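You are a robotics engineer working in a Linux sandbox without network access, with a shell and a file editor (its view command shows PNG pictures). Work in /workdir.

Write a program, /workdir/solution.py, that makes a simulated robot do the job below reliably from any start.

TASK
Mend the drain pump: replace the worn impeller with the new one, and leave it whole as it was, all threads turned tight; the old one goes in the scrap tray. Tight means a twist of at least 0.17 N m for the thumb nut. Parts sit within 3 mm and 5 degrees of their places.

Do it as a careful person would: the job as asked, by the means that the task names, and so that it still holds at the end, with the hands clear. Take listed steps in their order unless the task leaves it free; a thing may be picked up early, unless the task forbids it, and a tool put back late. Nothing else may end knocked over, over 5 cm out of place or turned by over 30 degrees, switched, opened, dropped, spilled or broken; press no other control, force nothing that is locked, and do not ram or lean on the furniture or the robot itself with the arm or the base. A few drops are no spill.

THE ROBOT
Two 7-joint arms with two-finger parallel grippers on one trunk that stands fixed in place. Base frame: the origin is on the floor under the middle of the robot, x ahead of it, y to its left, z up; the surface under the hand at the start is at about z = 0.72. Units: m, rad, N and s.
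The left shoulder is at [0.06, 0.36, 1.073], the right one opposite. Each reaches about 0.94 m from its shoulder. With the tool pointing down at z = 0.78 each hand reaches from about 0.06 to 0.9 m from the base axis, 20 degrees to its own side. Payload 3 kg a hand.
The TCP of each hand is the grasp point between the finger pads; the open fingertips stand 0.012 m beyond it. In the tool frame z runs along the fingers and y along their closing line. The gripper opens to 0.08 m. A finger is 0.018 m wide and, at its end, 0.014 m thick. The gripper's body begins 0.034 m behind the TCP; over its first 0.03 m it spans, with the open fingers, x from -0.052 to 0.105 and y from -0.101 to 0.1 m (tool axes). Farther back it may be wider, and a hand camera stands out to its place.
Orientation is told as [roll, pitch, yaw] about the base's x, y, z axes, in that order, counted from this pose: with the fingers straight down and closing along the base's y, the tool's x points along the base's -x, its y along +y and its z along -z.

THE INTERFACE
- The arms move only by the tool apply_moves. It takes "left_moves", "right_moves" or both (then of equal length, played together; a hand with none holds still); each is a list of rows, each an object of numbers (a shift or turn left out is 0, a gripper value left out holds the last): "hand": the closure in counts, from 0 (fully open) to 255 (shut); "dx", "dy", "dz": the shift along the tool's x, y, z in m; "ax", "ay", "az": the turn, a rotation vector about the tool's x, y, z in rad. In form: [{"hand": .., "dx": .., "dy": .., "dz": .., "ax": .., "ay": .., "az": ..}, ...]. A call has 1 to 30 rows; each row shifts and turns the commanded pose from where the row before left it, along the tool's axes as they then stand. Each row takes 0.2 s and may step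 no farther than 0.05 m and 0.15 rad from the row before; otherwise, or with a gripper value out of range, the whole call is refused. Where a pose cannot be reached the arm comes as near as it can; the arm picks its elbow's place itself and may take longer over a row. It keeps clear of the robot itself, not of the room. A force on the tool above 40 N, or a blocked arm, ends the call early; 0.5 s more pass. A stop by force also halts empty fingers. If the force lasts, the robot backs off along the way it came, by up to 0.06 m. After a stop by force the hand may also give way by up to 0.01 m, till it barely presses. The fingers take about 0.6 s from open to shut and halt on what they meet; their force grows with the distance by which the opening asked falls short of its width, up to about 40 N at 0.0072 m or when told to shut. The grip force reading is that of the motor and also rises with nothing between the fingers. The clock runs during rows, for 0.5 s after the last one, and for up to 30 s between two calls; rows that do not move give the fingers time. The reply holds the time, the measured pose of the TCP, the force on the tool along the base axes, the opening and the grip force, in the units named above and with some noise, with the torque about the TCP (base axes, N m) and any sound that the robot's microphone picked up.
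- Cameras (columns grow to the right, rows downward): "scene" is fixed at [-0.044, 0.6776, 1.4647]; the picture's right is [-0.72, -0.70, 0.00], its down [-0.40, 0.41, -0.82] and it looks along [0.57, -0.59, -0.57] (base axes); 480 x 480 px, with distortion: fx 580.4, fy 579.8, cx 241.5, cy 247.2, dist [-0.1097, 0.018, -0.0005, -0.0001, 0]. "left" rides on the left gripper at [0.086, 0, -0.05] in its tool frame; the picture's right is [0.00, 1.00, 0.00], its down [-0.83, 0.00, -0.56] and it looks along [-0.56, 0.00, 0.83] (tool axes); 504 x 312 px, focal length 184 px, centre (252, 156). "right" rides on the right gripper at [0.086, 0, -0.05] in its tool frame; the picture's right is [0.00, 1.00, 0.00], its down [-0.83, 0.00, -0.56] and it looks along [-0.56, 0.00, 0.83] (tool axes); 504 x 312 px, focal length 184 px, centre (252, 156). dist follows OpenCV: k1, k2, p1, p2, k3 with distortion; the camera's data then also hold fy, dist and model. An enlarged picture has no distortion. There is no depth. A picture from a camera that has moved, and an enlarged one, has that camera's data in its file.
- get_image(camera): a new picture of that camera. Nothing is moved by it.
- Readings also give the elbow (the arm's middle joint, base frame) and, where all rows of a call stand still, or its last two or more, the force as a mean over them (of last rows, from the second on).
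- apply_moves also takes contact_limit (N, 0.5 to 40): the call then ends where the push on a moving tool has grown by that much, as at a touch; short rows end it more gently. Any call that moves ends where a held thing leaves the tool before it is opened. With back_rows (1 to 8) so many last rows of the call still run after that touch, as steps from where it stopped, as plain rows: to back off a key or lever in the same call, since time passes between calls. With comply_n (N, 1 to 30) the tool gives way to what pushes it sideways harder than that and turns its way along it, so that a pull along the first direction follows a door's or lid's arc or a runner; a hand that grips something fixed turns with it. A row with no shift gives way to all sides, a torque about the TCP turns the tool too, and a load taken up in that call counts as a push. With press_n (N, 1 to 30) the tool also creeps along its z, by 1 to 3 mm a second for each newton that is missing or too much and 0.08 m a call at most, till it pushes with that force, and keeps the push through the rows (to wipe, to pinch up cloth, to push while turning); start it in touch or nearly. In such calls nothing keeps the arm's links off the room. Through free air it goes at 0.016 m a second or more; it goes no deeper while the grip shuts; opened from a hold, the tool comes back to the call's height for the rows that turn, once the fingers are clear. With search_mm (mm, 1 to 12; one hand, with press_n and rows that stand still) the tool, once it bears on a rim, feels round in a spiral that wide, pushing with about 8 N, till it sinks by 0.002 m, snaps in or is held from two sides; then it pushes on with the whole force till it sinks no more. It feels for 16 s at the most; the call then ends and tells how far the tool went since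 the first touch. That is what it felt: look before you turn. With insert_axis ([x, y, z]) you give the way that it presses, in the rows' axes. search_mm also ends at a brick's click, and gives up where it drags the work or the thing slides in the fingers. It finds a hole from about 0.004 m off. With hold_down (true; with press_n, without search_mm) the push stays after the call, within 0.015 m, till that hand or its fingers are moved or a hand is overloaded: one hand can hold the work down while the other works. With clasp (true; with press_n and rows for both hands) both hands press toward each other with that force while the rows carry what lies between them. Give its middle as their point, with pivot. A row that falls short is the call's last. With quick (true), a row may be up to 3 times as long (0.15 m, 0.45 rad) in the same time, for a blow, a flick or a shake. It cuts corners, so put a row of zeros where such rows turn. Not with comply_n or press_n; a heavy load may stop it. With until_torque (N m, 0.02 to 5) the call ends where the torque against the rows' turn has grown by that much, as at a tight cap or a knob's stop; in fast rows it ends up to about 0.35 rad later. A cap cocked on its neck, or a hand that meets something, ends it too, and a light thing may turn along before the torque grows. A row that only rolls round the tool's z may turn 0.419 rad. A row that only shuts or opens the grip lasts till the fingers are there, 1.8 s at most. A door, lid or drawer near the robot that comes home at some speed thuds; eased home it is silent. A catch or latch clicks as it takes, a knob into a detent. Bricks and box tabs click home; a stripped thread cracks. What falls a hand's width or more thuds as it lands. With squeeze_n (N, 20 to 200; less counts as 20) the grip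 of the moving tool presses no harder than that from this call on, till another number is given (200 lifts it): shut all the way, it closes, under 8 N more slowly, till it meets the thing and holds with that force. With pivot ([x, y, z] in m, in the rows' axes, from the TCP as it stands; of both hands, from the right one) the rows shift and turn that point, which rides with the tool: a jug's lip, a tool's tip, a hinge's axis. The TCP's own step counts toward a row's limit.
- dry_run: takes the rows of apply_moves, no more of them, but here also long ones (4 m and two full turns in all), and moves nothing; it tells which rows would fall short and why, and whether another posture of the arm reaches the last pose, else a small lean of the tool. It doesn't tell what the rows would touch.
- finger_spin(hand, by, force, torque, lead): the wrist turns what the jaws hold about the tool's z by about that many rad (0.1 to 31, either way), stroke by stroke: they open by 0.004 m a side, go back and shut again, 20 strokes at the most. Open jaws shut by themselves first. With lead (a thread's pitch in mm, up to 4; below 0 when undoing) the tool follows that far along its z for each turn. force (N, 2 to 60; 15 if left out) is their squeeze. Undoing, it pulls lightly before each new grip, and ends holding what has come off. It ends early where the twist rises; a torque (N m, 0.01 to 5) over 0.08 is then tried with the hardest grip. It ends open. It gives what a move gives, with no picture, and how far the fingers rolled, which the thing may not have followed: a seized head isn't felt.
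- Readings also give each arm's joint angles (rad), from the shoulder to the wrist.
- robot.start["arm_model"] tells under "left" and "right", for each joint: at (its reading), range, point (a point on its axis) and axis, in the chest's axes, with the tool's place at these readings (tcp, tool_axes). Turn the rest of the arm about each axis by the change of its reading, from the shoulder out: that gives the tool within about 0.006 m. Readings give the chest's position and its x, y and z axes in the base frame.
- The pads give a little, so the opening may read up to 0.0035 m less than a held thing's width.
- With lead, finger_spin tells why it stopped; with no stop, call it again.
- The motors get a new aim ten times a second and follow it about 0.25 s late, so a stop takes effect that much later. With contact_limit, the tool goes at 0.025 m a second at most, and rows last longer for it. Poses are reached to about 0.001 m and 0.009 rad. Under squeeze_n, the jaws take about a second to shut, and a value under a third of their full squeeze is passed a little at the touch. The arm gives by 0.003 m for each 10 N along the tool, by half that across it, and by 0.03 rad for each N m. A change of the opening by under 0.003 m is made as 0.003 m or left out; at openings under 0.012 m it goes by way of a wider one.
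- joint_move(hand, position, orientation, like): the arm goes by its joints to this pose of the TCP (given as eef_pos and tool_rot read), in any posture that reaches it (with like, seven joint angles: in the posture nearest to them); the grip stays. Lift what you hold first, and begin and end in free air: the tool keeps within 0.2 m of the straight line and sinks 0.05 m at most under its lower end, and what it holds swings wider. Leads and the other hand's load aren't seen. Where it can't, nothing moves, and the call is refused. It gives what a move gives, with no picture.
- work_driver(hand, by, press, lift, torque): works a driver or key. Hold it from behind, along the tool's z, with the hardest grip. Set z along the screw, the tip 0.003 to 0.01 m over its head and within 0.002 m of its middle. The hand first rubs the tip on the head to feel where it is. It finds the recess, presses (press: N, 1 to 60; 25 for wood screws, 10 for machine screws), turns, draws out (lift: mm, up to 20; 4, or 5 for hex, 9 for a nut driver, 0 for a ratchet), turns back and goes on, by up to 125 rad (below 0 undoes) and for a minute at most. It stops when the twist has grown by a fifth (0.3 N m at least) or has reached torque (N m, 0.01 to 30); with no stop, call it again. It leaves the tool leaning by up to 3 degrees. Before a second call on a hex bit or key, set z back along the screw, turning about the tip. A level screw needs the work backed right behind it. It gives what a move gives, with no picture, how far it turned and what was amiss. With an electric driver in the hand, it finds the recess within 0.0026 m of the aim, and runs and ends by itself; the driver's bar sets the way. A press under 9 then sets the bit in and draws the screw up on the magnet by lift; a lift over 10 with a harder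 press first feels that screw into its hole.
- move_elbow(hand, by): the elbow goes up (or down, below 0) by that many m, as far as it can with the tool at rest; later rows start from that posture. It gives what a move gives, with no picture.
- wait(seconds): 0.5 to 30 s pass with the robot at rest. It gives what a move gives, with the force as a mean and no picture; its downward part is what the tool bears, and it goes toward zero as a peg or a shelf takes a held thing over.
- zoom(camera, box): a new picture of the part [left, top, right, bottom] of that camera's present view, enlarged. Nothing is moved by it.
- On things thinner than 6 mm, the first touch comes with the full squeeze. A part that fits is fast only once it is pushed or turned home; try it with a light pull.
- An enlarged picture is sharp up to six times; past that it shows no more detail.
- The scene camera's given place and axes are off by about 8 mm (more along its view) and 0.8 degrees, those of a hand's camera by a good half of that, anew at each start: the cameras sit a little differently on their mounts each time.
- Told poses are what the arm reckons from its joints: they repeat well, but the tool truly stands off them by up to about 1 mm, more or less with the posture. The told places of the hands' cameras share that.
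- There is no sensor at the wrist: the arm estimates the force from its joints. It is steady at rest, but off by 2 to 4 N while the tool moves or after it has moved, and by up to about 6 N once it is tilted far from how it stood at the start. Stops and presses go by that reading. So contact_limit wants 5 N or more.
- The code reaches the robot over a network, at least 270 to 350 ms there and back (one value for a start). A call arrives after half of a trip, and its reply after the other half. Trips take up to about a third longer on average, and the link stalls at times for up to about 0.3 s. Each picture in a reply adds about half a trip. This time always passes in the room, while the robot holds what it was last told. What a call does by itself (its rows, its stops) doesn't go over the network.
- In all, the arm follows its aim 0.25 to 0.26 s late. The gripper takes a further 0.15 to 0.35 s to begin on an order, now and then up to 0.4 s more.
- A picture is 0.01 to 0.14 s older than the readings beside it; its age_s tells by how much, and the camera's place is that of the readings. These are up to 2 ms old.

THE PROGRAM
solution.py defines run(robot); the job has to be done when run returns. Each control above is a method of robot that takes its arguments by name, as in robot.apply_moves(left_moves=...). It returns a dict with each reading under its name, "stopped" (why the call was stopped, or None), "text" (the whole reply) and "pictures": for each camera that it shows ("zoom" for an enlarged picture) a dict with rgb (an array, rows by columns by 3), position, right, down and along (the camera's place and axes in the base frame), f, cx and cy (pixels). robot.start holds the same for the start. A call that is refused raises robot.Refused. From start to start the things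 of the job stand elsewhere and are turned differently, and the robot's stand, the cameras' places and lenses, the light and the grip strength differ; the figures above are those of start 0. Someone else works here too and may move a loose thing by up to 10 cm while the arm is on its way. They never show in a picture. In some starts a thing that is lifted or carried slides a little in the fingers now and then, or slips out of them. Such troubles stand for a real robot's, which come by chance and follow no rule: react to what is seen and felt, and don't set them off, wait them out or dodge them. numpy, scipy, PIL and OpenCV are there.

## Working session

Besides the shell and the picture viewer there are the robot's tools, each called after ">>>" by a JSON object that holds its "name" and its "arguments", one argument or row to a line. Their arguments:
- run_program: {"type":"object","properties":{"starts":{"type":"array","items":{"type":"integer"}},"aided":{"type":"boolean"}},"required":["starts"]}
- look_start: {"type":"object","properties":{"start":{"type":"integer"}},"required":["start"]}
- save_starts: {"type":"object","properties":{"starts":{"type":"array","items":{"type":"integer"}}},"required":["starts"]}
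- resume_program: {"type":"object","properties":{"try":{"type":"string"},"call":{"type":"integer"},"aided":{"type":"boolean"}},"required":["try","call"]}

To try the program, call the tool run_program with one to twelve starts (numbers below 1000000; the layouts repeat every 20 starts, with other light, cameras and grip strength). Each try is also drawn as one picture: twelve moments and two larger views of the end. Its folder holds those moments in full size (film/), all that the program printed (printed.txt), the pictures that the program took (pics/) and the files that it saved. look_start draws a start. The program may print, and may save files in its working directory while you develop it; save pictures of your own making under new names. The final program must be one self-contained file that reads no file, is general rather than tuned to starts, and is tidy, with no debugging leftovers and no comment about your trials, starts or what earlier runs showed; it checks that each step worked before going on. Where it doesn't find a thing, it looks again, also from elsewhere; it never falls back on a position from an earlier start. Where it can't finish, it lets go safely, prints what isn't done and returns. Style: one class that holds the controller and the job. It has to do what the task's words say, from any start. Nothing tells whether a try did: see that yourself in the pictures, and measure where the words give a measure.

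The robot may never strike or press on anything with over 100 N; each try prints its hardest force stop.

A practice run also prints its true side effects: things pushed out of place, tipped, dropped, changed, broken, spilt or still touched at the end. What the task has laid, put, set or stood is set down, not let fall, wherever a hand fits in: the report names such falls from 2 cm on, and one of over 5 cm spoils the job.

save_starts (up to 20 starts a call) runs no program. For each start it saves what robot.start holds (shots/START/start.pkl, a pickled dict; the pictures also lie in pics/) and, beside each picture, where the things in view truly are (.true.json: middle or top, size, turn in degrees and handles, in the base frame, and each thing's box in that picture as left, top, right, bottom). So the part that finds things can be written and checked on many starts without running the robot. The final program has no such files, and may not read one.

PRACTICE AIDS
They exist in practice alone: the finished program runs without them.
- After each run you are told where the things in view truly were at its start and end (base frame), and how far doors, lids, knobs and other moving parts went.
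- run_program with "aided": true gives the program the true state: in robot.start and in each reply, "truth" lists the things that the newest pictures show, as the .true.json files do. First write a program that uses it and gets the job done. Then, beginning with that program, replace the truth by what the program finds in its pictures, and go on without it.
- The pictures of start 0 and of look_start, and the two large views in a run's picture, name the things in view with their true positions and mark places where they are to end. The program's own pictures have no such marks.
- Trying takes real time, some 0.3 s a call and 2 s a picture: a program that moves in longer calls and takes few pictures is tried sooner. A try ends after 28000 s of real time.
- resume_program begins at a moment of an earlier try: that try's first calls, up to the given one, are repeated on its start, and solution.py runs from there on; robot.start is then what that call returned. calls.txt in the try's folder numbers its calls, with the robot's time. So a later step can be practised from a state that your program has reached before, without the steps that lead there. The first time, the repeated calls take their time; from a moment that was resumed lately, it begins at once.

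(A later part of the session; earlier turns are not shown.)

```bash
cd /workdir; sed -n 330,740p dev/sol.py
```

```text
        local = (points - eye) @ axes
        pixels = view['centre'] + view['f'] * local[..., :2] / np.maximum(local[..., 2:], 1e-3)
        seen = (local[..., 2] > 0.02) & (pixels > 2).all(-1) & (pixels < view['size'] - 3).all(-1)
        start, ray = (eye - view['tcp']) @ view['tool'], (points - eye) @ view['tool']
        for face in (0.01, -0.01):
            share = (face - start[0]) / np.minimum(ray[..., 0], -1e-6)
            gap = np.abs(start[1] + share * ray[..., 1]) - view['width'] / 2
            z = start[2] + share * ray[..., 2]
            finger = (z < 0.0135) & (gap > -0.0008) & (gap < 0.02 - 1.3 * np.minimum(z, 0))
            seen &= ~((share < 1) & (finger | (z < -0.03)))
        return pixels, seen

    def colours(self, view, points):
        """How green, yellow, red or plain the points look, each from 0 to 1; all are 0 where they are not seen."""
        r, g, b = np.moveaxis(np.log(cv2.GaussianBlur(view['rgb'], (0, 0), 0.8) + 12), 2, 0)
        greenness = np.minimum(g - (r + b) / 2, g - r)
        level = self.greenness.setdefault(view['hand'], max(np.percentile(greenness, 80), 0.08))
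        tints = np.clip(np.dstack([(greenness / level - 0.3) / 0.3,
                                   (np.minimum(r, g) - b - 0.15) / 0.2 * (r > g - 0.06) * (r < g + 0.5),
                                   (r - g - 0.4) / 0.25]), 0, 1).astype(np.float32)
        pixels, seen = self.project(view, points)
        green, yellow, red = np.moveaxis(sample(tints, pixels) * seen[..., None], -1, 0)
        return dict(green=green, yellow=yellow, red=red, plain=np.clip(seen - green - yellow - red, 0, 1))

    def from_above(self, view, height):
        return self.colours(view, np.dstack([GRID, np.full(GRID.shape[:2], TABLE + height)]))

    # Fitting shapes to pictures

    def outline(self, shape, view, origin, attitude):
        """Points on the shape's edges that the view can see, with their pixels and the edges' normals there."""
        eye = attitude.T @ (self.camera(view)[0] - origin) * 1000
        spacing = 4 * np.linalg.norm(eye) / view['f']
        points, along = [], []
        for x, y, radius, z in shape['rings']:
            a = np.linspace(0, 2 * np.pi, int(np.clip(2 * np.pi * radius / spacing, 24, 90)), endpoint=False)
            points.append(np.c_[x + radius * np.cos(a), y + radius * np.sin(a), z + 0 * a])
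            along.append(np.c_[-np.sin(a), np.cos(a), 0 * a])
        lines = list(shape.get('lines', ()))
        for x, y, radius, bottom, top in shape['drums']:
            away = np.hypot(eye[0] - x, eye[1] - y)
            if away > 2 * radius and top - bottom > 5:
                for a in np.arctan2(eye[1] - y, eye[0] - x) + np.array([-1, 1]) * np.arccos(radius / away):
                    lines.append([(x + radius * np.cos(a), y + radius * np.sin(a), z) for z in (bottom + 1, top - 1)])
        for start, end in np.array(lines):
            length = np.linalg.norm(end - start)
            points.append(np.linspace(start, end, int(np.clip(0.6 * length / spacing, 2, 20))))
            along.append(np.tile((end - start) / length, (len(points[-1]), 1)))
        points, along = np.vstack(points), np.vstack(along)
        hidden = behind(shape['drums'], points, eye)
        points = origin + points @ attitude.T / 1000
        pixels, seen = self.project(view, points)
        step = self.project(view, points + 1e-4 * along @ attitude.T)[0] - pixels
        normals = step[:, ::-1] * [1, -1] / (np.linalg.norm(step, axis=1, keepdims=True) + 1e-9)
        return points[seen & ~hidden], pixels[seen & ~hidden], normals[seen & ~hidden]

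    @staticmethod
    def find_edges(view, pixels, normals, window):
        """How far along each normal the picture's edge lies, and how strong it is."""
        offsets = np.arange(-np.ceil(window) - 1, np.ceil(window) + 1.1, 0.5)
        track = pixels[:, None] + offsets[:, None] * normals[:, None]
        sideways = normals[:, None, ::-1] * [1, -1]
        profile = np.mean([sample(view['smooth'], track + s * sideways) for s in (-1.2, 0, 1.2)], axis=0)
        slope = np.linalg.norm(profile[:, 2:] - profile[:, :-2], axis=2)
        before, peak, after, offsets = slope[:, :-2], slope[:, 1:-1], slope[:, 2:], offsets[2:-2]
        merit = np.where((peak >= before) & (peak >= after), peak, 0) * np.exp(-(offsets / window) ** 2)
        best = np.arange(len(pixels)), merit.argmax(1)
        between = 0.25 * (after[best] - before[best]) / np.maximum(2 * peak[best] - before[best] - after[best], 1e-6)
        return offsets[best[1]] + np.clip(between, -0.25, 0.25), np.where(merit[best] > 0, peak[best], 0)

    def fit(self, shape, views, origin, attitude, doubt, windows=(2, 1.4, 1, 0.7, 0.6, 0.6), calibrate=False):
        """Move the shape onto the pictures' edges; gives its pose and the share of its outline that was found.

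        doubt tells how far off the given pose may be: level, upward, in lean and in yaw.
        With calibrate, the camera's seat on the hand is fitted as well.
        """
        hand = views[0]['hand']
        mount_doubt = np.repeat([0.006, 0.012], 3) if calibrate else np.full(6, 1e-9)
        prior = 1 / np.r_[np.repeat(doubt, [2, 1, 2, 1]), mount_doubt] ** 2
        total, found = np.r_[np.zeros(6), self.mount[hand] * calibrate], [0.0]
        for window in windows:
            matrix, pull, found = np.diag(prior), -prior * total, []
            for view in views:
                points, pixels, normals = self.outline(shape, view, origin, attitude)
                if len(points) < 12:
                    found.append(0.0)
                    continue
                eye, axes = self.camera(view)
                local = (points - eye) @ axes
                scale = view['f'] / local[:, 2]
                span = max(window * scale.mean() / 1000, 1.5)
                miss, strength = self.find_edges(view, pixels, normals, span)
                found.append(np.mean(np.clip(strength / 0.3, 0, 1) ** 2 * (np.abs(miss) < np.maximum(0.0004 * scale, 0.8))))
                across = np.c_[normals, -(normals * local[:, :2]).sum(1) / local[:, 2]] @ axes.T
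                jacobian = np.c_[across, np.cross(points - origin, across),
                                 -across @ axes, -np.cross(points - eye, across) @ axes]
                weight = np.clip(strength / 0.6, 0, 1) ** 2 / (1 + (miss / (0.45 * span)) ** 2) ** 2
                weight *= 20 / len(points) / 0.0002 ** 2
                matrix += jacobian.T @ (jacobian * weight[:, None])
                pull += jacobian.T @ (weight * miss / scale)
            step = np.linalg.solve(matrix, pull)
            total += step
            origin, attitude = origin + step[:3], turn(step[3:6]) @ attitude
            self.mount[hand] = self.mount[hand] + step[6:]
        return origin, attitude, float(min(found))

    def edge_score(self, view, points, normals):
        """How well the picture's edges run along the points, for each set of points in the leading axes."""
        if 'tensor' not in view:
            eye = self.camera(view)[0]
            millimetre = view['f'] / np.linalg.norm(points.reshape(-1, 3).mean(0) - eye) / 1000
            blur = max(0.3 * millimetre, 0.5)
            gy, gx = np.gradient(cv2.GaussianBlur(view['smooth'], (0, 0), blur), axis=(0, 1))
            tensor = cv2.GaussianBlur(np.dstack([(gx * gx).sum(2), (gx * gy).sum(2), (gy * gy).sum(2)]), (0, 0), blur)
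            view['tensor'] = tensor / (tensor[..., :1] + tensor[..., 2:] + (0.5 / max(millimetre, 1.5)) ** 2)
        pixels, seen = self.project(view, points)
        xx, xy, yy = np.moveaxis(sample(view['tensor'].astype(np.float32), pixels), -1, 0)
        nx, ny = normals.T
        return (seen * ((nx * nx - ny * ny) * (xx - yy) + 4 * nx * ny * xy)).mean(-1)

    def sweep(self, shape, view, origin, attitude, shifts):
        """The origin, shifted by whichever of the shifts suits the picture best."""
        points, _, normals = self.outline(shape, view, origin, attitude)
        if len(points) < 12:
            return origin
        some = slice(None, None, len(points) // 200 + 1)
        return origin + shifts[self.edge_score(view, points[some] + shifts[:, None], normals[some]).argmax()]

    @staticmethod
    def level_shifts(span):
        steps = np.arange(-span, span + 1e-6, 0.001)
        return np.array([(x, y, 0.0) for x in steps for y in steps])

    def sweep_yaw(self, shape, view, origin, yaw):
        yaws, scores = yaw + np.linspace(-0.5, 0.5, 60, endpoint=False) * shape['period'], []
        for candidate in yaws:
            points, _, normals = self.outline(shape, view, origin, turn(candidate * UP))
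            scores.append(self.edge_score(view, points, normals) if len(points) else -1)
        return yaws[np.argmax(scores)]

    # The table and what stands on it

    def find_pump(self, view):
        """Where three yellow nuts stand in the pump's triangle: the match, the axis and the yaw."""
        yellow = cv2.GaussianBlur(self.from_above(view, NUT['seat'] + 0.016)['yellow'], (0, 0), 0.006 / CELL)
        best = (0.0, None, None)
        for yaw in np.radians(np.arange(-60, 60, 5)):
            match = np.min([read_map(yellow, GRID + 0.06 * np.array([np.cos(a), np.sin(a)]))
                            for a in yaw + STUD_ANGLES], axis=0)
            if match.max() > best[0]:
                best = (match.max(), np.r_[GRID.reshape(-1, 2)[match.argmax()], TABLE], yaw)
        return best

    def sightings(self, thing, views):
        """Places where a patch of the thing's colour and size has bare table around it, the likeliest first."""
        maps = [self.from_above(view, thing['waist']) for view in views]
        bare = np.max([m['green'] for m in maps], axis=0)
        patch = np.max([m[thing['colour']] for m in maps], axis=0) * (1 - bare)
        cells = np.stack(np.meshgrid(*[np.arange(-25, 26) * CELL] * 2, indexing='ij'), axis=-1)
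        score = np.zeros_like(bare)
        for yaw in np.arange(18) * np.pi / 18 if 'straight' in thing else [0.0]:
            beyond = np.maximum(np.abs(cells @ turn(yaw * UP)[:2, :2]) - thing.get('straight', 0.0), 0)
            edge = np.linalg.norm(beyond, axis=-1) - thing.get('core', thing['radius'])
            inside, around = edge < -0.002, (edge > 0.002) & (edge < 0.012)
            score = np.maximum(score, cv2.filter2D(patch, -1, inside / inside.sum()) ** 2
                               * cv2.filter2D(bare, -1, around / around.sum()))
        score[(apart(GRID, self.pump['left'][0]) < 0.06) | (self.ground > 0.04)] = 0
        for other in self.things:
            if other is not thing and other['where'] == 'table':
                score[apart(GRID, other['at']) < 0.021] = 0
        if thing['at'] is not None:
            score *= np.clip(1.2 - 1.5 * apart(GRID, thing['at']), 0.6, 1)
        places = []
        while len(places) < 3 and score.max() > 0.25:
            places.append(np.r_[GRID.reshape(-1, 2)[score.argmax()], TABLE])
            score[apart(GRID, places[-1]) < 0.03 + thing['radius'] / 2] = 0
        return places

    def map_table(self, views):
        """Bare table is free; anything large is taken to rise backward from its near edge, like the leaflet.

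        The hands stay short of the table's left end, where a wall stands.
        """
        self.free = np.max([self.from_above(view, 0.0)['green'] for view in views], axis=0) > 0.5
        self.leftmost = max(GRID[0, self.free.sum(0) > 20, 1].max(initial=0) - 0.1, 0.45)
        large = cv2.morphologyEx((~self.free).astype(np.uint8), cv2.MORPH_OPEN, np.ones((37, 37), np.uint8)) > 0
        edge = np.maximum.accumulate(np.where(large, -np.inf, GRID[..., 0]), axis=0)
        slope = np.where(np.isfinite(edge), 0.015 + 1.4 * (GRID[..., 0] - edge), 0.0)
        self.ground = np.where(large, np.minimum(slope, 0.27), 0).astype(np.float32)

    def heights(self, without=None):
        heights = self.ground.copy()
        axis, yaw = self.pump['left']
        body = [(0, 0, 45, 0, 66), (0, 0, 4, 0, 84)] + [(s * x, s * y, r, 0, top) for x, y in STUDS
                                      for s, r, top in ((0.8, 10, 66), (1, 12, 66), (1, 4, 86))]
        solids = [(axis, yaw, body + [(0, 0, 70, 0, 10), (28, -48, 16, 0, 58)])]
        solids += [(t['at'], t['yaw'], t['drums'] + [(0, 0, 1000 * t['radius'], 0, 5)]) for t in self.things
                   if t is not without and t['where'] in ('pump', 'table')]
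        for origin, yaw, drums in solids:
            for x, y, radius, _, top in drums:
                covered = apart(GRID, origin + turn(yaw * UP) @ [x, y, 0] / 1000) < radius / 1000 + 0.001
                heights[covered] = np.maximum(heights[covered], origin[2] - TABLE + top / 1000)
        return heights

    @staticmethod
    def clearance(heights, places, yaws, z, opening):
        """The gripper's sideways distance from anything that reaches up to it, for each place and yaw."""
        fingers = [(rise, radius, [(0.0, s * (opening / 2 + out)) for s in (-1, 1)])
                   for rise, radius, out in ((-0.012, 0.011, 0.007), (0.008, 0.014, 0.022))]
        cos, sin, gaps = np.cos(yaws), np.sin(yaws), []
        for rise, radius, centres in BODY + fingers:
            room = distance_to(heights > max(z + rise - TABLE - 0.001, 0.001))
            gaps += [read_map(room, places[..., :2] + np.stack([-x * cos - y * sin, -x * sin + y * cos], -1)) - radius
                     for x, y in centres]
        return np.min(gaps, axis=0)

    def grip_yaw(self, part, place, liked, choices=None, opening=None):
        """The yaw nearest to the liked one among those that leave the gripper the most room at the part."""
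        easy = self.easy_yaw(place)
        yaws = nearest(liked + np.arange(36) * np.pi / 18 if choices is None else choices, easy)
        yaws = yaws[np.abs(yaws - easy) < WRIST_RANGE - 0.2]
        room = self.clearance(self.heights(part), np.tile(place, (len(yaws), 1)), yaws, place[2] + part['grip'],
                              opening or part['opening'])
        return yaws[np.argmax(np.minimum(room, 0.02) - 0.002 * np.abs(yaws - liked))]

    def parking_place(self, part, hands):
        """A bare spot near the pump that these hands reach, and the yaw at which to set the part down there."""
        heights, axis = self.heights(part), self.pump['left'][0]
        places = GRID[::3, ::3].reshape(-1, 2)
        room = read_map(distance_to(~self.free | (heights > 0.001)), places) - max(part['radius'], 0.025)
        cost = apart(places, axis) + 12 * np.maximum(0.035 - room, 0)
        for thing, gap in ((self.new, 0.11), (self.tray, 0.12)):
            if thing is not part and thing['where'] == 'table':
                cost += 4 * np.maximum(gap + part['radius'] - apart(places, thing['at']), 0)
        awkward = (np.max([self.spare_reach(hand, GRID) for hand in SHOULDER], axis=0) < 0) | (self.ground > 0.08)
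        cost += 4 * np.maximum(0.12 - read_map(distance_to(awkward), places), 0)
        cost += 3 * np.maximum(0.1 - self.spare_reach(self.hand, places), 0)
        usable = (room > 0.01) & np.all([self.spare_reach(hand, places) > 0.03 for hand in hands], axis=0)
        if not usable.any():
            raise RuntimeError(f"there is no room to set the {part['name']} down")
        places, cost, options = places[usable], cost[usable], []
        for yaw in np.radians([0, -45, 45, -90, 90]):
            room = self.clearance(heights, places, np.full(len(places), yaw), TABLE + part['grip'], part['opening'])
            total = cost + 12 * np.maximum(0.025 - room, 0) + 0.04 * abs(yaw)
            total[np.abs(yaw - self.easy_yaw(places)) > WRIST_RANGE - 0.5] = np.inf
            options.append((total.min(), yaw, np.r_[places[total.argmin()], TABLE]))
        _, yaw, place = min(options, key=lambda option: option[0])
        return place, yaw

    def calibrate(self):
        """Circle over the pump to find its axis together with the camera's seat; gives the wide views taken."""
        axis, yaw = self.pump.get(self.hand, self.pump['left'])
        easy, wide = self.easy_yaw(axis), []
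        outward = np.r_[axis[:2] - SHOULDER[self.hand], 0] / apart(axis, SHOULDER[self.hand])
        sideways = np.cross(UP, outward)
        views, shape = [], dict(PUMP, bottom=0.075, top=0.7)
        for z, swing, aside in ((0.97, 0, 0.04), (0.97, 2.1, 0), (0.89, 1.05, 0), (0.89, -1.05, 0), (0.97, -2.1, -0.03)):
            self.move(np.r_[axis[:2], z] + aside * sideways, easy + swing * SIDE[self.hand], opening=0.08)
            views.append(self.close_up(shape, axis, 0.014))
            if z > 0.9:
                wide.append(self.wide_view())
        attitude = turn(yaw * UP)
        seen = [self.sweep(PUMP, view, axis, attitude, self.level_shifts(0.026))[:2] for view in views]
        layout = np.vstack([np.c_[np.eye(2), -view['tool'][:2, :2]] for view in views])
        guess = np.linalg.lstsq(layout, np.concatenate(seen), rcond=None)[0]
        self.mount[self.hand][:3] += CAMERA_AXES.T @ [*guess[2:], 0]
        axis, attitude, found = self.fit(PUMP, views, np.r_[guess[:2], TABLE], attitude, (0.01, 0.0002, 1e-4, 0.05),
                                         (5, 5, 4, 4, 3, 3, 2, 2, 1.5, 1.2, 1, 0.8, 0.6, 0.6, 0.6), calibrate=True)
        self.pump[self.hand] = (axis, heading(attitude))
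        return wide if found > 0.42 else None

    def survey(self):
        views, best = [], (0.0, None, None)
        for x, left_y, right_y in ((0.48, 0.28, -0.2), (0.6, 0.16, -0.3), (0.42, 0.45, 0.0)):
            for hand, y in (('right', right_y), ('left', left_y))[::1 if right_y < 0 else -1]:
                self.hand = hand
                self.move([x, y, 1.08], 0.0, pitch=0.42, opening=0.08)
            for hand in ('right', 'left'):
                self.hand = hand
                views.append(self.wide_view())
                best = max(best, self.find_pump(views[-1]), key=lambda result: result[0])
            if best[0] > 0.35:
                break
        else:
            raise RuntimeError('the pump is not to be seen')
        self.pump['left'] = best[1:]
        self.map_table(views)
        self.hand = 'right'
        for hand in ('left', 'right'):
            self.use(hand)
            self.move([*self.pump['left'][0][:2], 1.04], self.easy_yaw(self.pump['left'][0]))
            wide = self.calibrate() or self.calibrate()
            if not wide:
                raise RuntimeError('the pump cannot be measured')
            views += wide
        self.map_table(views)
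        for part in self.nuts + self.stack + [self.worn]:
            part['hand'] = self.nut_hand(part) if 'stud' in part else 'left'
            part.update(where='pump', at=self.seat_of(part), yaw=self.pump[part['hand']][1])
        for thing in (self.tray, self.new):
            places = self.sightings(thing, views) or next(self.search(thing), None)
            if places is None:
                raise RuntimeError(f"the {thing['name']} is not to be seen")
            thing.update(where='table', at=np.reshape(places, (-1, 3))[0])

    def search(self, thing):
        """Look for the thing from one place after another, and yield each place where it may be."""
        centre = self.pump['left'][0] if thing['at'] is None else thing['at']
        for shift, yaw in (((0.05, 0), 0), ((0, 0.12), -1), ((0, -0.12), 1), ((0.15, 0), 0), ((0, 0.25), 0), ((0, -0.25), 0)):
            place = np.minimum(centre[:2] + shift, [np.inf, self.leftmost - 0.04])
            if not self.held and self.spare_reach(self.hand, place) < 0:
                self.use(max(SHOULDER, key=lambda hand: self.spare_reach(hand, place)))
            offset = place - SHOULDER[self.hand]
            place = SHOULDER[self.hand] + offset * np.clip(1, *np.array([0.36, 0.72]) / np.linalg.norm(offset))
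            views = []
            for swing in (0.7, -0.7):
                self.travel(place, np.clip(yaw + swing, *self.easy_yaw(place) + np.array([-2.4, 2.4])), 1.0)
                views.append(self.wide_view())
            yield from self.sightings(thing, views)

    # Handling the parts

    def seat_of(self, part):
        axis, yaw = self.pump[part['hand']]
        out = [*STUDS[part['stud']], 0] if 'stud' in part else np.zeros(3)
        return axis + turn(yaw * UP) @ out / 1000 + part['seat'] * UP

    def nut_yaw(self, nut, hand):
        """The yaw at which the camera points away from the cover's spout."""
        axis, yaw = self.pump[hand]
        return nearest(yaw + STUD_ANGLES[nut['stud']] + np.pi, self.easy_yaw(axis, hand))

    def nut_hand(self, nut):
        def comfort(hand):
            place = self.seat_of(dict(nut, hand=hand))
            wrist = WRIST_RANGE - 0.62 - abs(self.nut_yaw(nut, hand) - self.easy_yaw(place, hand))
            return min(wrist / 4, 3 * self.spare_reach(hand, place), 0.02) + 0.001 * SIDE[hand]
        return max(SHOULDER, key=comfort)

    def measure(self, part, yaw):
        """Look at the part from high and from low; ends just over it and gives the yaw to grip at, or None."""
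        at, views = part['at'].copy(), []
        fixed = part['where'] == 'pump'
        enough = 0.38 if fixed else 0.5
        self.travel(at, yaw, max(at[2] + part['grip'] + 0.14, CARRY), part['opening'])
        views.append(self.close_up(part, at, 0.012 if fixed else 0.017))
        round_shape = dict(part, lines=(), rings=[ring for ring in part['rings'] if ring[:2] == (0, 0)])
        if not fixed:
            at = self.sweep(round_shape, views[0], at, np.eye(3), self.level_shifts(0.014))
        elif 'home' in part:
            at = self.sweep(round_shape, views[0], at, np.eye(3), np.arange(0, part['entry'] + 0.002, 0.0005)[:, None] * UP)
        z = at[2]
        doubt = (0.0007 if fixed else 0.003, 0.0005, 1e-4, 0.03 if 'period' in part else 1e-4)
        if 'period' in part:
            at = self.fit(round_shape, views, at, np.eye(3), doubt)[0]
            part['yaw'] = self.sweep_yaw(part, views[0], at, part['yaw'])
        at, attitude, found = self.fit(part, views, at, turn(part['yaw'] * UP), doubt)
        if found < enough:
            return None
        flats = heading(attitude) + np.pi / 12 + np.arange(12) * np.pi / 6 if part is self.worn or part is self.new else None
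        if not fixed:
            yaw = self.grip_yaw(part, at, yaw, flats)
        elif flats is not None:
            yaw = nearest(flats[0], yaw, np.pi / 6)
        if abs(yaw - self.angles()[2]) > 0.05:
            self.move([*at[:2], self.tcp()[2]], yaw)
        self.move(at + max(part['height'] + 0.025, part['grip'] + 0.02) * UP, yaw, exact=True)
        views.append(self.close_up(part, at, 0.004))
        at, attitude, found = self.fit(part, views, np.r_[at[:2], z], attitude, doubt)
        if found < enough:
            return None
        part.update(at=at, yaw=heading(attitude))
        return yaw

    def grasp(self, part, yaw, z):
        """Come down on the measured part, shut the fingers and note how it sits in them."""
        if apart(self.tcp(), part['at']) > 0.0004:
            self.move([*part['at'][:2], self.tcp()[2]], yaw, exact=True)
        if self.feel_down(z, 10, 0.003):
            raise LookupError(f"the hand met something on its way down to the {part['name']}")
        self.send([{'hand': 255}] + STILL, squeeze_n=part['squeeze'])
        if abs(self.width() - part['width']) > 0.002:
            self.open(part['opening'])
            raise LookupError(f"the {part['name']} is not between the fingers")
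        self.held = part
        self.note_hold(part, 0.0003)

    def note_hold(self, part, height_doubt):
        tcp, tool = self.tcp(), tool_axes(self.angles())
        at = part['at'] - tool[:, 1] * (tool[:, 1] @ (part['at'] - tcp))
        view = self.close_up(part, at, 0.006)
        attitude = turn(part['yaw'] * UP)
        at, attitude, _ = self.fit(part, [view], at, attitude, (0.0003, height_doubt, 1e-4, 0.05 if 'period' in part else 1e-4))
        part.update(at=at, yaw=heading(attitude), offset=tool.T @ (at - tcp), attitude=tool.T @ attitude)
        part['first_look'] = self.look_at_hold(part, view)

    def look_at_hold(self, part, view):
        """The held part's offset and attitude in the tool's axes as this view alone shows them."""
        at, attitude = view['tcp'] + view['tool'] @ part['offset'], view['tool'] @ part['attitude']
        at, attitude, found = self.fit(part, [view], at, attitude, (0.001, 0.001, 0.02, 0.03 if 'period' in part else 1e-4))
        return view['tool'].T @ (at - view['tcp']), view['tool'].T @ attitude, found

    def hold_is_unchanged(self, part):
        view = self.close_up(part, self.tcp() + tool_axes(self.angles()) @ part['offset'], 0.006)
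        offset, attitude, found = self.look_at_hold(part, view)
        first_offset, first_attitude, first_found = part['first_look']
        slide, ray = offset - first_offset, offset - CAMERA_AT
        slide -= 0.6 * ray * (slide @ ray) / (ray @ ray)
        return (np.linalg.norm(slide) < 0.0007 and found > 0.6 * first_found
                and np.linalg.norm(attitude[:, 2] - first_attitude[:, 2]) < 0.03)
```

```bash
cd /workdir; sed -n 740,1150p dev/sol.py
```

```text
    def tcp_for(self, part, foot, yaw):
        return foot - tool_axes([0, 0, yaw]) @ part['offset']

    def take_out(self, part):
        self.use(part['hand'])
        liked = self.nut_yaw(part, self.hand) if 'stud' in part else 0.0
        yaw = self.measure(part, liked)
        if yaw is None:
            if 'home' in part:
                part['where'] = 'lost'
            raise LookupError(f"the {part['name']} is not to be seen in the pump")
        if 'stud' in part:
            return self.unscrew(part, yaw)
        self.grasp(part, yaw, part['at'][2] + part['grip'])
        part.setdefault('home', (np.r_[part['at'][:2], TABLE + part['seat']], part['yaw']))
        part['where'] = 'hand'
        if not self.pull_up(part['entry'] + 0.012):
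            self.open(part['opening'])
            part['where'] = 'pump'
            raise LookupError(f"the {part['name']} did not come out")

    def floor_at(self, place):
        return np.r_[place[:2], TABLE + TRAY['floor'] * (apart(place, self.tray['at']) < TRAY['straight'][0])]

    def pick_up(self, part):
        def places():
            yield part['at']
            yield from self.search(part)

        for place in places():
            self.use(max(SHOULDER, key=lambda hand: min(self.spare_reach(hand, place), 0.02) + 0.01 * (hand == part['hand'])))
            if self.spare_reach(self.hand, place) < 0:
                continue
            known = part['at']
            part['at'] = self.floor_at(place)
            yaw = None
            if part['where'] != 'lost' or 'leans' not in part:
                yaw = self.measure(part, self.grip_yaw(part, part['at'], part['last_yaw']))
            if yaw is None and 'leans' in part and self.stand_up(part):
                yaw = self.measure(part, self.grip_yaw(part, part['at'], part['last_yaw']))
            if yaw is not None:
                part['where'] = 'table'
                self.grasp(part, yaw, self.floor_at(part['at'])[2] + part['grip'])
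                part['where'] = 'hand'
                return
            part['at'] = known
        raise RuntimeError(f"the {part['name']} is not to be found")

    def set_down(self, part, place, yaw):
        z = place[2] + hang(part, tool_axes([0, 0, yaw]))
        touched = self.feel_down(z + 0.014, 8, 0.005) or self.feel_down(z - 0.008, 6)
        if not touched or self.tcp()[2] > z + 0.012:
            return False
        tool = tool_axes(self.angles())
        part.update(where='table', at=np.r_[(self.tcp() + tool @ part['offset'])[:2], place[2]],
                    yaw=heading(tool @ part['attitude']), last_yaw=yaw)
        self.open(part['opening'])
        self.rise(CARRY)
        return True

    def park(self, part, hands=()):
        for _ in range(4):
            place, yaw = self.parking_place(part, {self.hand, *hands})
            self.travel(place, yaw)
            if self.set_down(part, place, yaw):
                return True
            self.free &= apart(GRID, place) > 0.03
        raise RuntimeError(f"the {part['name']} cannot be set down")

    def find_tray(self):
        """Look for the tray again; tells how far it is from where it was thought to be."""
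        tray = self.tray
        place = next(iter(self.sightings(tray, [self.wide_view()])), None)
        if place is None:
            place = next(self.search(tray), None)
        if place is None:
            raise RuntimeError('the scrap tray is not to be seen')
        moved, tray['at'] = apart(place, tray['at']), place
        return moved

    def scrap(self, part):
        tray = self.tray
        for _ in range(3):
            if self.spare_reach(self.hand, tray['at']) < 0:
                part['hand'] = 'left' if self.hand == 'right' else 'right'
                return False
            yaw = self.grip_yaw(part, tray['at'] + 0.03 * UP, 0.0)
            self.travel(tray['at'], yaw, 0.88)
            if self.find_tray() < 0.02 and self.set_down(part, tray['at'] + tray['floor'] * UP, yaw):
                part['where'] = 'tray'
                if self.find_tray() > 0.025:
                    raise LookupError('the scrap tray has moved')
                return True
        return False

    def lower_into_seat(self, part, foot, yaw, entry):
        """Bring the part down to its seat, trying a little to each side where it bears on a rim."""
        self.travel(foot, yaw)
        above = self.tcp_for(part, foot + (entry + 0.004) * UP, yaw)
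        if part is self.stack[0]:
            self.move(above + 0.03 * UP, yaw, exact=True)
            if self.feel_down(above[2], 8, 0.002):
                return False
        self.move(above, yaw, exact=True)
        if not self.hold_is_unchanged(part):
            return False
        seated = above[2] - entry - 0.004
        for radius, direction in [(0, 0)] + [(r, a) for r in (0.0008, 0.0017) for a in np.radians([0, 180, 90, 270])]:
            if radius:
                self.move(above + radius * np.array([np.cos(yaw + direction), np.sin(yaw + direction), 0]), yaw, exact=True)
            self.feel_down(seated - 0.008, min(part['push'], 12), 0.0008)
            if part['push'] > 12 and self.tcp()[2] < seated + 0.006:
                self.feel_down(seated - 0.003 - part['push'] / 2200, part['push'], 0.0008)
            if self.tcp()[2] < seated + max(0.003, entry - 0.005):
                return True
            self.pull_up(above[2] - self.tcp()[2])
            if not self.hold_is_unchanged(part):
                break
        return False

    def stands_proud(self, part, foot):
        """How far above this foot the released part is seen to stand, or None if it is not seen there."""
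        view = self.close_up(dict(part, height=self.tcp()[2] - foot[2] - 0.02), foot, 0.006)
        attitude = turn(part['yaw'] * UP)
        at = self.sweep(part, view, foot, attitude, np.arange(-0.002, part['entry'], 0.0005)[:, None] * UP)
        at, _, found = self.fit(part, [view], at, attitude, (0.0002, 0.003, 1e-4, 0.05 if 'period' in part else 1e-4))
        return at[2] - foot[2] if found > 0.38 else None

    def refit(self, part):
        if self.hand != part['hand']:
            return False
        if 'stud' in part:
            return self.screw_on(part)
        foot, home_yaw = part['home']
        yaw = nearest(self.angles()[2] + home_yaw - heading(tool_axes(self.angles()) @ part['attitude']), 0.0,
                      part.get('period', np.pi))
        if not self.lower_into_seat(part, foot, yaw, part['entry']):
            return False
        part.update(where='pump', at=foot, yaw=home_yaw)
        proud = max(self.tcp()[2] - self.tcp_for(part, foot, yaw)[2], 0)
        self.open(part['opening'])
        for force in (30, 34, 37, None):
            self.move(foot + (proud + part['height'] + 0.022) * UP, yaw, opening=part['opening'])
            proud = self.stands_proud(part, foot)
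            if proud is not None and proud < 0.0014:
                return True
            if proud is None or force is None or 'tamp' not in part:
                break
            opening, height = part['tamp']
            self.move(self.tcp(), yaw, opening=opening, exact=True)
            self.feel_down(foot[2] + height + 0.012 - force / 2200, force)
        raise LookupError(f"the {part['name']} did not go home")

    # Parts that have fallen over

    def how_it_lies(self, part):
        """Try every way in which the part can rest; gives the foot and attitude that suit the pictures, or None."""
        shape = dict(part, lines=(), rings=part['rings'] + part.get('underside', []))
        place, shifts, views, poses = part['at'], self.level_shifts(0.024)[::2], [], []
        for swing in (-1, 1):
            self.travel(place, self.easy_yaw(place) + swing, 0.88, 0.08)
            views.append(self.close_up(part, place, 0.028))
        for tilt in np.radians(part['leans']):
            guesses = []
            for way in np.arange(48 if 0 < tilt < 3 else 1) * np.pi / 24:
                attitude = turn(way * UP) @ turn([0, tilt, 0])
                foot = np.r_[place[:2] - attitude[:2, 2] * part['height'] / 2, place[2] + depth(part, tilt)]
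                outlines = [(view, *self.outline(shape, view, foot, attitude)) for view in views]
                score = sum((self.edge_score(view, points[::3] + shifts[:, None], normals[::3])
                             for view, points, _, normals in outlines if len(points) >= 12), np.zeros(len(shifts)))
                guesses.append((score.max(), foot + shifts[score.argmax()], attitude))
            _, foot, attitude = max(guesses, key=lambda guess: guess[0])
            foot, attitude, found = self.fit(shape, views, foot, attitude, (0.003, 0.0007, 0.02, 0.3))
            poses.append(((found - 0.5) * len(self.outline(shape, views[1], foot, attitude)[0]), foot, attitude))
        evidence, *pose = max(poses, key=lambda pose: pose[0])
        return pose if evidence > 0 else None

    def turning_place(self, part):
        """A spot with room for the hand to lean to and fro, and the yaw at which it does so."""
        heights, places = self.heights(part), GRID[::3, ::3].reshape(-1, 2)
        low, high, options = distance_to(heights > 0.001), distance_to(heights > 0.05), []
        spare = self.spare_reach(self.hand, places)
        usable = ((read_map(distance_to(~self.free), places) > 0.05) & (spare > 0.03)
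                  & (np.abs(apart(places, SHOULDER[self.hand]) - 0.52) < 0.09))
        for side in (-1, 1):
            yaws = self.easy_yaw(places) + SIDE[self.hand] * np.pi / 4 + side * np.pi / 3
            ahead = np.c_[np.cos(yaws), np.sin(yaws)]
            room = np.min([read_map(gaps, places + out * ahead) for gaps, out in ((low, -0.02), (low, 0.05), (high, 0.17))], axis=0)
            room[~usable | (places[:, 1] + 0.2 * ahead[:, 1] > self.leftmost)] = 0
            merit = np.minimum(room, 0.12) + 0.1 * np.minimum(spare, 0.13) - 0.02 * apart(places, part['at'])
            best = merit.argmax()
            options.append((merit[best], room[best], np.r_[places[best], TABLE], yaws[best]))
        _, room, place, yaw = max(options, key=lambda option: option[0])
        if room < 0.105:
            raise RuntimeError(f"there is no room to stand the {part['name']} up")
        return place, yaw

    def lower_leaning(self, goal, yaw, pitch):
        self.move(goal + 0.08 * UP, yaw, pitch)
        self.now = self.robot.move_elbow(hand=self.hand, by=0.3)
        self.move(goal + 0.03 * UP, yaw, pitch, exact=True)
        self.move(goal, yaw, pitch)

    def tip_up(self, part, foot, attitude):
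        """Take the part across its axis and set it down more nearly upright.

        That needs its top toward the camera; a part that can only be taken the other way is set down turned round.
        """
        tilt, pinch = lean(attitude), foot + part['pinch'] * attitude[:, 2]
        place, facing = self.turning_place(part)
        goal, opening = np.r_[pinch[:2], max(pinch[2], part['at'][2] + LOWEST)], 2 * part['radius'] + 0.014
        yaws = np.arctan2(-attitude[1, 2], -attitude[0, 2]) + np.array([0, np.pi]) if tilt < 2.9 else None
        yaw = self.grip_yaw(part, goal - part['grip'] * UP, facing if yaws is None else yaws[0], yaws, opening)
        pitch = LEAN[0] if tilt > 1.2 and apart(goal, place) < 0.03 and abs(yaw - facing) < 0.5 else 0.0
        self.travel(goal, yaw, 0.88, opening)
        self.lower_leaning(goal, yaw, pitch)
        self.send([{'hand': 255}] + STILL, squeeze_n=min(part['squeeze'], 30))
        if abs(self.width() - 2 * part['radius']) > 0.004:
            raise LookupError(f"the fallen {part['name']} is not between the fingers")
        tool = tool_axes(self.angles())
        part.update(offset=tool.T @ (foot - self.tcp()), attitude=tool.T @ attitude)
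        self.held = part
        self.move(goal + 0.04 * UP, yaw, pitch)
        pitch = min(np.linspace(0, LEAN[1], 22), key=lambda pitch: lean(tool_axes([0, pitch, 0]) @ part['attitude']))
        if not pitch:
            easy = self.easy_yaw(place)
            facing = np.clip(nearest(facing + np.pi, easy), easy - 2.4, easy + 2.4)
        self.travel(place, facing)
        tool = tool_axes([0, pitch, facing])
        self.lower_leaning(place + max(hang(part, tool) + 0.001, LOWEST) * UP, facing, pitch)
        part['at'] = self.floor_at(self.tcp() + tool @ (part['offset'] + part['attitude'][:, 2] * part['height'] / 2))
        self.open(opening)
        self.move(place + 0.1 * UP, facing, pitch, opening=0.08)

    def stand_up(self, part):
        """See that the part stands on its foot; tells whether it was found at all."""
        for attempt in range(6):
            pose = self.how_it_lies(part)
            if pose is None and not attempt:
                return False
            if pose is None:
                break
            part.update(where='lost', at=self.floor_at(pose[0] + pose[1][:, 2] * part['height'] / 2))
            if lean(pose[1]) < 0.2:
                return True
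            self.tip_up(part, *pose)
        raise LookupError(f"the {part['name']} is not back on its foot")

    # The thumb nuts

    def strokes(self, count, way, squeeze, press=0.0):
        """Turn the nut stroke by stroke, clockwise for a positive way; ends gripping it."""
        back = [{'hand': closure(0.033)}] + [{'az': -way * STROKE, 'dz': -press / 3}] * 3
        forth = [{'hand': 255}] + [{'az': way * STROKE, 'dz': press / 3}] * 3
        if self.send([{'dz': press}] + (back + forth) * count + [{'dz': -press}] + STILL, squeeze_n=squeeze):
            raise LookupError('the hand was stopped while turning a nut')

    def centre_on(self, nut, way):
        foot, yaw = nut['home']
        self.open(0.033)
        self.move(foot + nut['turning'] * UP, yaw - 1.5 * way * STROKE, exact=True)

    def comes_off(self):
        """Pull lightly on the gripped nut; tells whether it followed, and otherwise eases off again."""
        z = self.tcp()[2]
        self.send([{'dz': -0.003}] + STILL)
        if self.tcp()[2] > z + 0.0017:
            return True
        self.send([{'dz': 0.003}])
        return False

    def unscrew(self, nut, yaw):
        self.grasp(nut, yaw, nut['at'][2] + nut['turning'])
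        nut.setdefault('home', (np.r_[nut['at'][:2], TABLE + nut['seat']], yaw))
        self.centre_on(nut, -1)
        for done in range(0, 75, 3):
            self.strokes(3, -1, 200 if done % 39 == 0 else nut['squeeze'])
            nut['strokes'] = nut.get('strokes', 0) + 3
            if self.comes_off():
                break
        else:
            raise RuntimeError(f"{nut['name']} does not come off")
        self.held = nut
        nut.update(where='hand', at=np.r_[nut['at'][:2], self.tcp()[2] - 0.0175])
        self.note_hold(nut, 0.002)
        self.pull_up(0.014)

    def screw_on(self, nut):
        foot, yaw = nut['home']
        if not self.lower_into_seat(nut, foot + 0.006 * UP, yaw - 1.5 * STROKE, 0.007):
            return False
        self.held = None
        nut.update(where='pump', at=foot)
        for press in (0.001, 0.002, 0.003):
            self.strokes(3, 1, 20, press)
            self.strokes(3, 1, 20, press)
            if not self.comes_off():
                break
            self.send([{'dz': 0.003}] + STILL)
        else:
            self.held = nut
            nut['where'] = 'hand'
            self.pull_up(0.014)
            return False
        self.centre_on(nut, 1)
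        for _ in range(3, min(nut['strokes'], 45), 3):
            self.strokes(3, 1, 20)
        self.open(nut['opening'])
        return True

    def tighten(self, nut):
        """Turn on with a firm grip until the wrist has felt the twist twice, then see that the nut is right down."""
        foot, yaw = nut['home']
        self.use(nut['hand'])
        if np.linalg.norm(self.tcp() - foot - nut['turning'] * UP) > 0.003:
            self.travel(foot, yaw, opening=nut['opening'])
            self.move(foot + 0.04 * UP, yaw, exact=True)
            self.feel_down(foot[2] + nut['turning'], 10, 0.003)
        felt = 0
        for _ in range(5):
            self.centre_on(nut, 1)
            self.strokes(2, 1, 36)
            self.centre_on(nut, -1)
            self.now = self.robot.finger_spin(hand=self.hand, by=0.8, torque=TIGHT, force=36, lead=1.0)
            felt += any(word in (self.now['stopped'] or '') for word in ('twist', 'too hard'))
            if felt == 2:
                break
        self.move(foot + 0.04 * UP, yaw, opening=nut['opening'])
        proud = self.stands_proud(nut, foot)
        if proud is None or proud > 0.0012:
            raise LookupError(f"{nut['name']} is not down on the cover")
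        if not felt:
            print(f"The twist of {nut['name']} could not be felt.")

    # The job

    def persist(self, action, *arguments):
        """Do a step; after a mishap, clear the hand and begin the step again."""
        for _ in range(8):
            try:
                return action(*arguments)
            except LookupError as mishap:
                print(f'Trying again: {mishap}.')
                if not self.held:
                    self.open(min(max(self.width() + 0.012, 0.033), 0.08))
                    self.rise(CARRY)
        raise RuntimeError('a step failed again and again')

    def bring(self, part, deliver):
        """Take the part from wherever it is and deliver it; if that fails, set it down for a fresh grip."""
        if part['where'] == 'pump':
            self.take_out(part)
        elif part is not self.held:
            self.pick_up(part)
        if part['where'] != 'hand' or not deliver(part):
            self.park(part, [part['hand']])
            raise LookupError(f"the {part['name']} has to be gripped anew")

    def swap_out_worn(self):
        def comfort(hand):
            at_pump, at_tray = self.spare_reach(hand, self.pump[hand][0]), self.spare_reach(hand, self.tray['at'])
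            return min(4 * at_pump, at_tray, 0.12) + 0.001 * SIDE[hand]

        if 'home' not in self.worn:
            self.worn['hand'] = max(SHOULDER, key=comfort)
            self.worn['at'] = self.seat_of(self.worn)
        self.bring(self.worn, self.scrap)

    def fit_new(self):
        shaft = self.stack[-1]['home'][0]
        self.new.update(hand=self.stack[-1]['hand'], home=(np.r_[shaft[:2], TABLE + self.new['seat']], self.worn['home'][1]))
        self.bring(self.new, self.refit)

    def steps(self):
        steps = [('find the pump, the new impeller and the scrap tray', self.survey)]
        steps += [(f"take off {part['name']}", self.bring, part, self.park) for part in self.nuts + self.stack]
        steps += [('scrap the worn impeller', self.swap_out_worn), ('fit the new impeller', self.fit_new)]
        steps += [(f"refit {part['name']}", self.bring, part, self.refit) for part in self.stack[::-1] + self.nuts]
        steps += [(f"tighten {nut['name']}", self.tighten, nut) for nut in self.nuts[::-1]]
        return steps

    def withdraw(self):
        """Set down whatever is still held and take the hand away."""
        try:
            if self.held:
                self.park(self.held)
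            elif self.width() < 0.03:
                self.open(0.04)
            if self.pump:
                self.rest()
        except (LookupError, RuntimeError, self.robot.Refused) as trouble:
            print(f'The hand could not be cleared: {trouble}.')

    def run(self):
        steps = self.steps()
        try:
            while steps:
                self.persist(*steps[0][1:])
                steps.pop(0)
            print('The pump is mended.')
        except (LookupError, RuntimeError, self.robot.Refused) as trouble:
            print(f'Stopped: {trouble}. Not done: ' + '; '.join(step[0] for step in steps) + '.')
        self.withdraw()


def run(robot):
    PumpRepair(robot).run()
```

```bash
cd /workdir; cat dev/tail.py; cat dev/e.py; cat dev/t3.py; cat dev/x3.py; cat dev/d.py
```

```text
# ---- development logging
import pickle, sys, time, traceback
LOG = open('log.txt', 'w')
def say(*a):
    print(*a, file=LOG, flush=True)
def r3(v, k=1000, n=1):
    return np.round(np.array(v, float) * k, n).tolist()
class Dev(PumpRepair):
    def __init__(s, robot):
        PumpRepair.__init__(s, robot); s.saved = []; s.truth = {}; s.depth = 0; s.calls = 0; s.npic = 0
        outer = s
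        class Proxy:
            Refused = robot.Refused
            def __getattr__(self, name):
                f = getattr(robot, name)
                def call(**k):
                    r = f(**k); outer.calls += 1
                    t = r.get('truth')
                    if isinstance(t, dict): t = t['things']
                    if t is not None and name in ('zoom', 'get_image'): outer.truth = t
                    extra = [l for l in r['text'].split('\n') if l.startswith(('heard', 'stopped', 'fingers rolled'))]
                    if extra and name not in ('zoom', 'get_image'):
                        h = outer.hand
                        say('      !', '#%d' % outer.calls, name, ' | '.join(extra)[:130], r[h + '_eef_pos'], r[h + '_contact_force'], r[h + '_width'])
                    if name == 'finger_spin' or 'left the tool' in (r.get('stopped') or ''):
                        if name != 'finger_spin': robot.wait(seconds=1.5); outer.calls += 1
                        for cam in (outer.hand,) if name == 'finger_spin' else (outer.hand, 'scene'):
                            t = robot.get_image(camera=cam).get('truth') or []; outer.calls += 1
                            if isinstance(t, dict): t = t['things']
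                            nm = 'nut' if name == 'finger_spin' else outer.held['name'].split()[1 if ' ' in outer.held['name'] else 0] if outer.held else '?'
                            say('        truth', [(x['centre'], x['yaw'], x['tilt']) for x in t if nm in x['name'] and 'centre' in x and (name != 'finger_spin' or apart(x['centre'], r[h + '_eef_pos']) < 0.02)])
                    return r
                return call
        s.robot = Proxy()
    def view(s, picture):
        v = super().view(picture); s.npic += 1; v['n'] = s.npic; v['call'] = s.calls; v['truth'] = s.truth
        s.saved.append({k: (picture['rgb'] if k == 'rgb' else x) for k, x in v.items() if k != 'smooth'})
        return v
    def fit(s, shape, views, origin, attitude, doubt, *a, **k):
        o, A, q = super().fit(shape, views, origin, attitude, doubt, *a, **k)
        who = sys._getframe(1).f_code.co_name
        s.saved[views[-1]['n'] - 1].setdefault('fits', []).append(dict(name=shape.get('name', 'pump'), who=who, views=[v['n'] for v in views], o0=origin, A0=attitude, doubt=doubt, o=o, A=A, q=q))
        tr = [t for t in views[-1]['truth'] if 'centre' in t and apart(t['centre'], o) < 0.025 and t['name'].split()[-1] in shape.get('name', '')]
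        say('      fit', who, 'pic', views[-1]['n'], '#%d' % views[-1]['call'], r3(o), 'd', r3(o - origin, n=2), 'yaw %.1f lean %.1f q %.2f' % (np.degrees(heading(A)), np.degrees(lean(A)), q),
            [(t['centre'], t['yaw'], t['tilt']) for t in tr[:1]] or '')
        return o, A, q
    def steps(s):
        def wrap(name, f):
            def g(*a):
                say('==', name, 't', s.now['time'], '#%d' % s.calls)
                pickle.dump({k: v for k, v in s.__dict__.items() if k not in ('robot', 'saved', 'now', 'truth')}, open('state_%d.pkl' % s.calls, 'wb')) if 0 else None
                return f(*a)
            return g
        return [(n, wrap(n, f), *a) for n, f, *a in super().steps()]
def trace(name):
    f = getattr(PumpRepair, name)
    def g(s, *a, **k):
        try:
            r = f(s, *a, **k)
        except Exception as e:
            say('   ', name, 'raised', repr(e), '#%d' % s.calls); raise
        h = s.hand
        short = lambda x: x['name'] if isinstance(x, dict) and 'name' in x else r3(x, 1, 4) if isinstance(x, (np.ndarray, float)) or isinstance(x, list) and len(x) == 3 and isinstance(x[0], float) else '..' if isinstance(x, (list, dict)) and len(str(x)) > 150 else x
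        say('   ', name, h, [short(x) for x in a], '->', short(r), 'tcp', r3(s.tcp()), 'yaw %.1f' % np.degrees(s.angles()[2]), 'F', s.now[h + '_contact_force'], 'w', s.width(), 'g', s.now[h + '_gripper_force'], ('q ' + str(r3(s.now[h + '_joint angles'], 1, 2))) if name in ('travel', 'move') else '',
            ('off ' + str(r3(s.held['offset'], n=2))) if name in ('note_hold',) else '')
        return r
    setattr(Dev, name, g)
for n in TRACE if 'TRACE' in globals() else ('note_hold', 'feel_down', 'hold_is_unchanged', 'stands_proud', 'parking_place', 'sightings', 'set_down', 'unscrew', 'screw_on', 'pull_up', 'travel', 'turning_place', 'tip_up', 'stand_up'):
    trace(n)
def run(robot):
    d = Dev(robot)
    try:
        d.run()
    except Exception:
        traceback.print_exc(file=sys.stdout); say(traceback.format_exc())
    say('end', d.now['time'], 'pics', d.npic, 'cpu %.0f' % time.process_time())
    for v in d.saved:
        v['rgb'] = cv2.imencode('.jpg', v['rgb'], [1, 97, cv2.IMWRITE_JPEG_SAMPLING_FACTOR, cv2.IMWRITE_JPEG_SAMPLING_FACTOR_444])[1]
    pickle.dump(dict(views=d.saved, mount=d.mount, pump=d.pump, free=d.free, ground=d.ground, greenness=d.greenness, things=d.things), open('data.pkl', 'wb'))
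import os; os.chdir("/workdir")
from d import *
import importlib, sol
from sol import *
class R: start={}
def run_data(pat):
    out={}
    for f in sorted(glob.glob('runs/'+pat+'/data.pkl')):
        d=pickle.load(open(f,'rb')); j=PumpRepair(R); j.mount=d['mount']; j.pump=d['pump']; j.greenness=d['greenness']; j.free=d['free']; j.ground=d['ground']
        j.V={v['n']:v for v in d['views']}; j.T=d['things']; out[f.split('/')[1]]=j
    return out
def V(j,n):
    v=dict(j.V[n]); v.pop('tensor',None); rgb=cv2.imdecode(v['rgb'],1).astype(np.float32); v['rgb']=rgb; v['smooth']=cv2.GaussianBlur(np.sqrt(rgb+10),(0,0),0.8); return v
def SH(name):
    return {'pump':PUMP,'cover':COVER,'strainer':STRAINER,'wear plate':PLATE,'shaft cap':CAP,'worn impeller':WORN,'new impeller':IMPELLER}.get(name,NUT)
def draw(j,v,shape=None,o=None,A=None,sc=1,crop=None):
    im=cv2.resize(v['rgb'],None,fx=sc,fy=sc,interpolation=cv2.INTER_CUBIC).clip(0,255).astype(np.uint8)
    if shape is not None:
        p,px,n=j.outline(shape,v,o,A); q=(px+0.5)*sc-0.5
        for a in q: cv2.circle(im,(int(round(a[0]*16)),int(round(a[1]*16))),14,(255,0,255),-1,cv2.LINE_AA,4)
        if crop and len(q):
            lo=np.maximum(q.min(0)-crop,0).astype(int); hi=(q.max(0)+crop).astype(int); im=im[lo[1]:hi[1],lo[0]:hi[0]]
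    return np.ascontiguousarray(im[::-1,::-1])
def drawfit(j,n,k=-1,**kw):
    v=V(j,n); f=v.get('fits',[None])[k]
    im=draw(j,v,SH(f['name']),f['o'],f['A'],**kw) if f else draw(j,v,**kw)
    cv2.putText(im,str(n),(3,14),0,0.5,(255,255,0),1); return im
def fitsz(ims,w,h):
    return [cv2.resize(i,None,fx=min(w/i.shape[1],h/i.shape[0]),fy=min(w/i.shape[1],h/i.shape[0]),interpolation=cv2.INTER_AREA) for i in ims]
from e import *
import sys
J=run_data('02[45]_*'); ims=[]; seen=set()
for key,j in J.items():
    s=int(key.split('start')[1])
    if s in seen: continue
    seen.add(s); vs=[V(j,n) for n in sorted(j.V) if n<19 and j.V[n]['f']<200]; j.map_table(vs)
    for part in j.nuts+j.stack+[j.worn]:
        part['hand']=j.nut_hand(part) if 'stud' in part else 'left'; part.update(where='pump',at=j.seat_of(part))
    out=[]
    for th in (j.tray,j.new):
        pl=j.sightings(th,vs); out.append(len(pl)); th.update(where='table',at=pl[0])
    for p in j.nuts+j.stack:
        j.hand=p['hand']; p['where']='hand'; pl,y=j.parking_place(p,[j.hand]); p.update(where='table',at=pl,last_yaw=y,yaw=y)
    print(s,out,''.join(n['hand'][0] for n in j.nuts),end='; ')
    H=j.heights(); un=np.max([j.spare_reach(h,GRID) for h in SHOULDER],0)<0; ul=j.spare_reach('left',GRID)<0
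    im=np.dstack([np.clip(H/0.15,0,1)*200+(H>0)*55,j.free*110,un*140+ul*70]).astype(np.uint8)
    for p in j.nuts+j.stack:
        c=((p['at'][:2]-GRID[0,0])/CELL)[::-1]; cv2.line(im,tuple(c.astype(int)),tuple((c-10*np.array([np.sin(p['last_yaw']),np.cos(p['last_yaw'])])).astype(int)),(255,255,255))
    im=np.ascontiguousarray(im[::-1,::-1]); cv2.putText(im,str(s),(3,14),0,0.5,(255,255,0),1); ims.append(im)
mont('a',ims,4)
t=j.V[30]['truth'][0]; print(t)

trace('lower_leaning')
class Exp(Dev):
    def load(s):
        d = pickle.load(open(STATE, 'rb'))
        for k in ('hand', 'mount', 'lens', 'greenness', 'pump', 'free', 'ground', 'leftmost'): setattr(s, k, d[k])
        for t, o in zip(s.things, d['things']):
            t.update({k: o[k] for k in ('where', 'at', 'yaw', 'last_yaw', 'hand', 'home', 'strokes') if k in o})
    def again(s, part):
        if part['where'] == 'table': part['where'] = 'lost'
        s.bring(part, s.park)
        say('  R', part['name'], 'parked; truth', [(t['centre'], t['tilt']) for t in s.truth if 'centre' in t and apart(t['centre'], part['at']) < 0.02])
    def steps(s):
        s.load()
        return [('r', s.again, p) for p in WHICH(s)]
Dev = Exp
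import pickle,glob,re,numpy as np,cv2
np.set_printoptions(precision=4,suppress=True,linewidth=200)
def load(pat='runs/02[12]_start*'):
    return {int(re.search(r'start(\d+)',f).group(1)):pickle.load(open(f,'rb')) for f in sorted(glob.glob(pat+'/**/data.pkl',recursive=True))}
def mont(name,ims,cols,sc=1):
    ims=[cv2.resize(i,None,fx=sc,fy=sc,interpolation=cv2.INTER_AREA) if sc!=1 else i for i in ims]
    H=max(i.shape[0] for i in ims);W=max(i.shape[1] for i in ims); o=[]
    for i in ims:
        c=np.zeros((H,W,3),np.uint8); c[:i.shape[0],:i.shape[1]]=i if i.ndim==3 else i[...,None]; o.append(c)
    while len(o)%cols:o.append(o[0]*0)
    cv2.imwrite('view/'+name+'.png',np.vstack([np.hstack(o[r:r+cols]) for r in range(0,len(o),cols)])[...,::-1])
```

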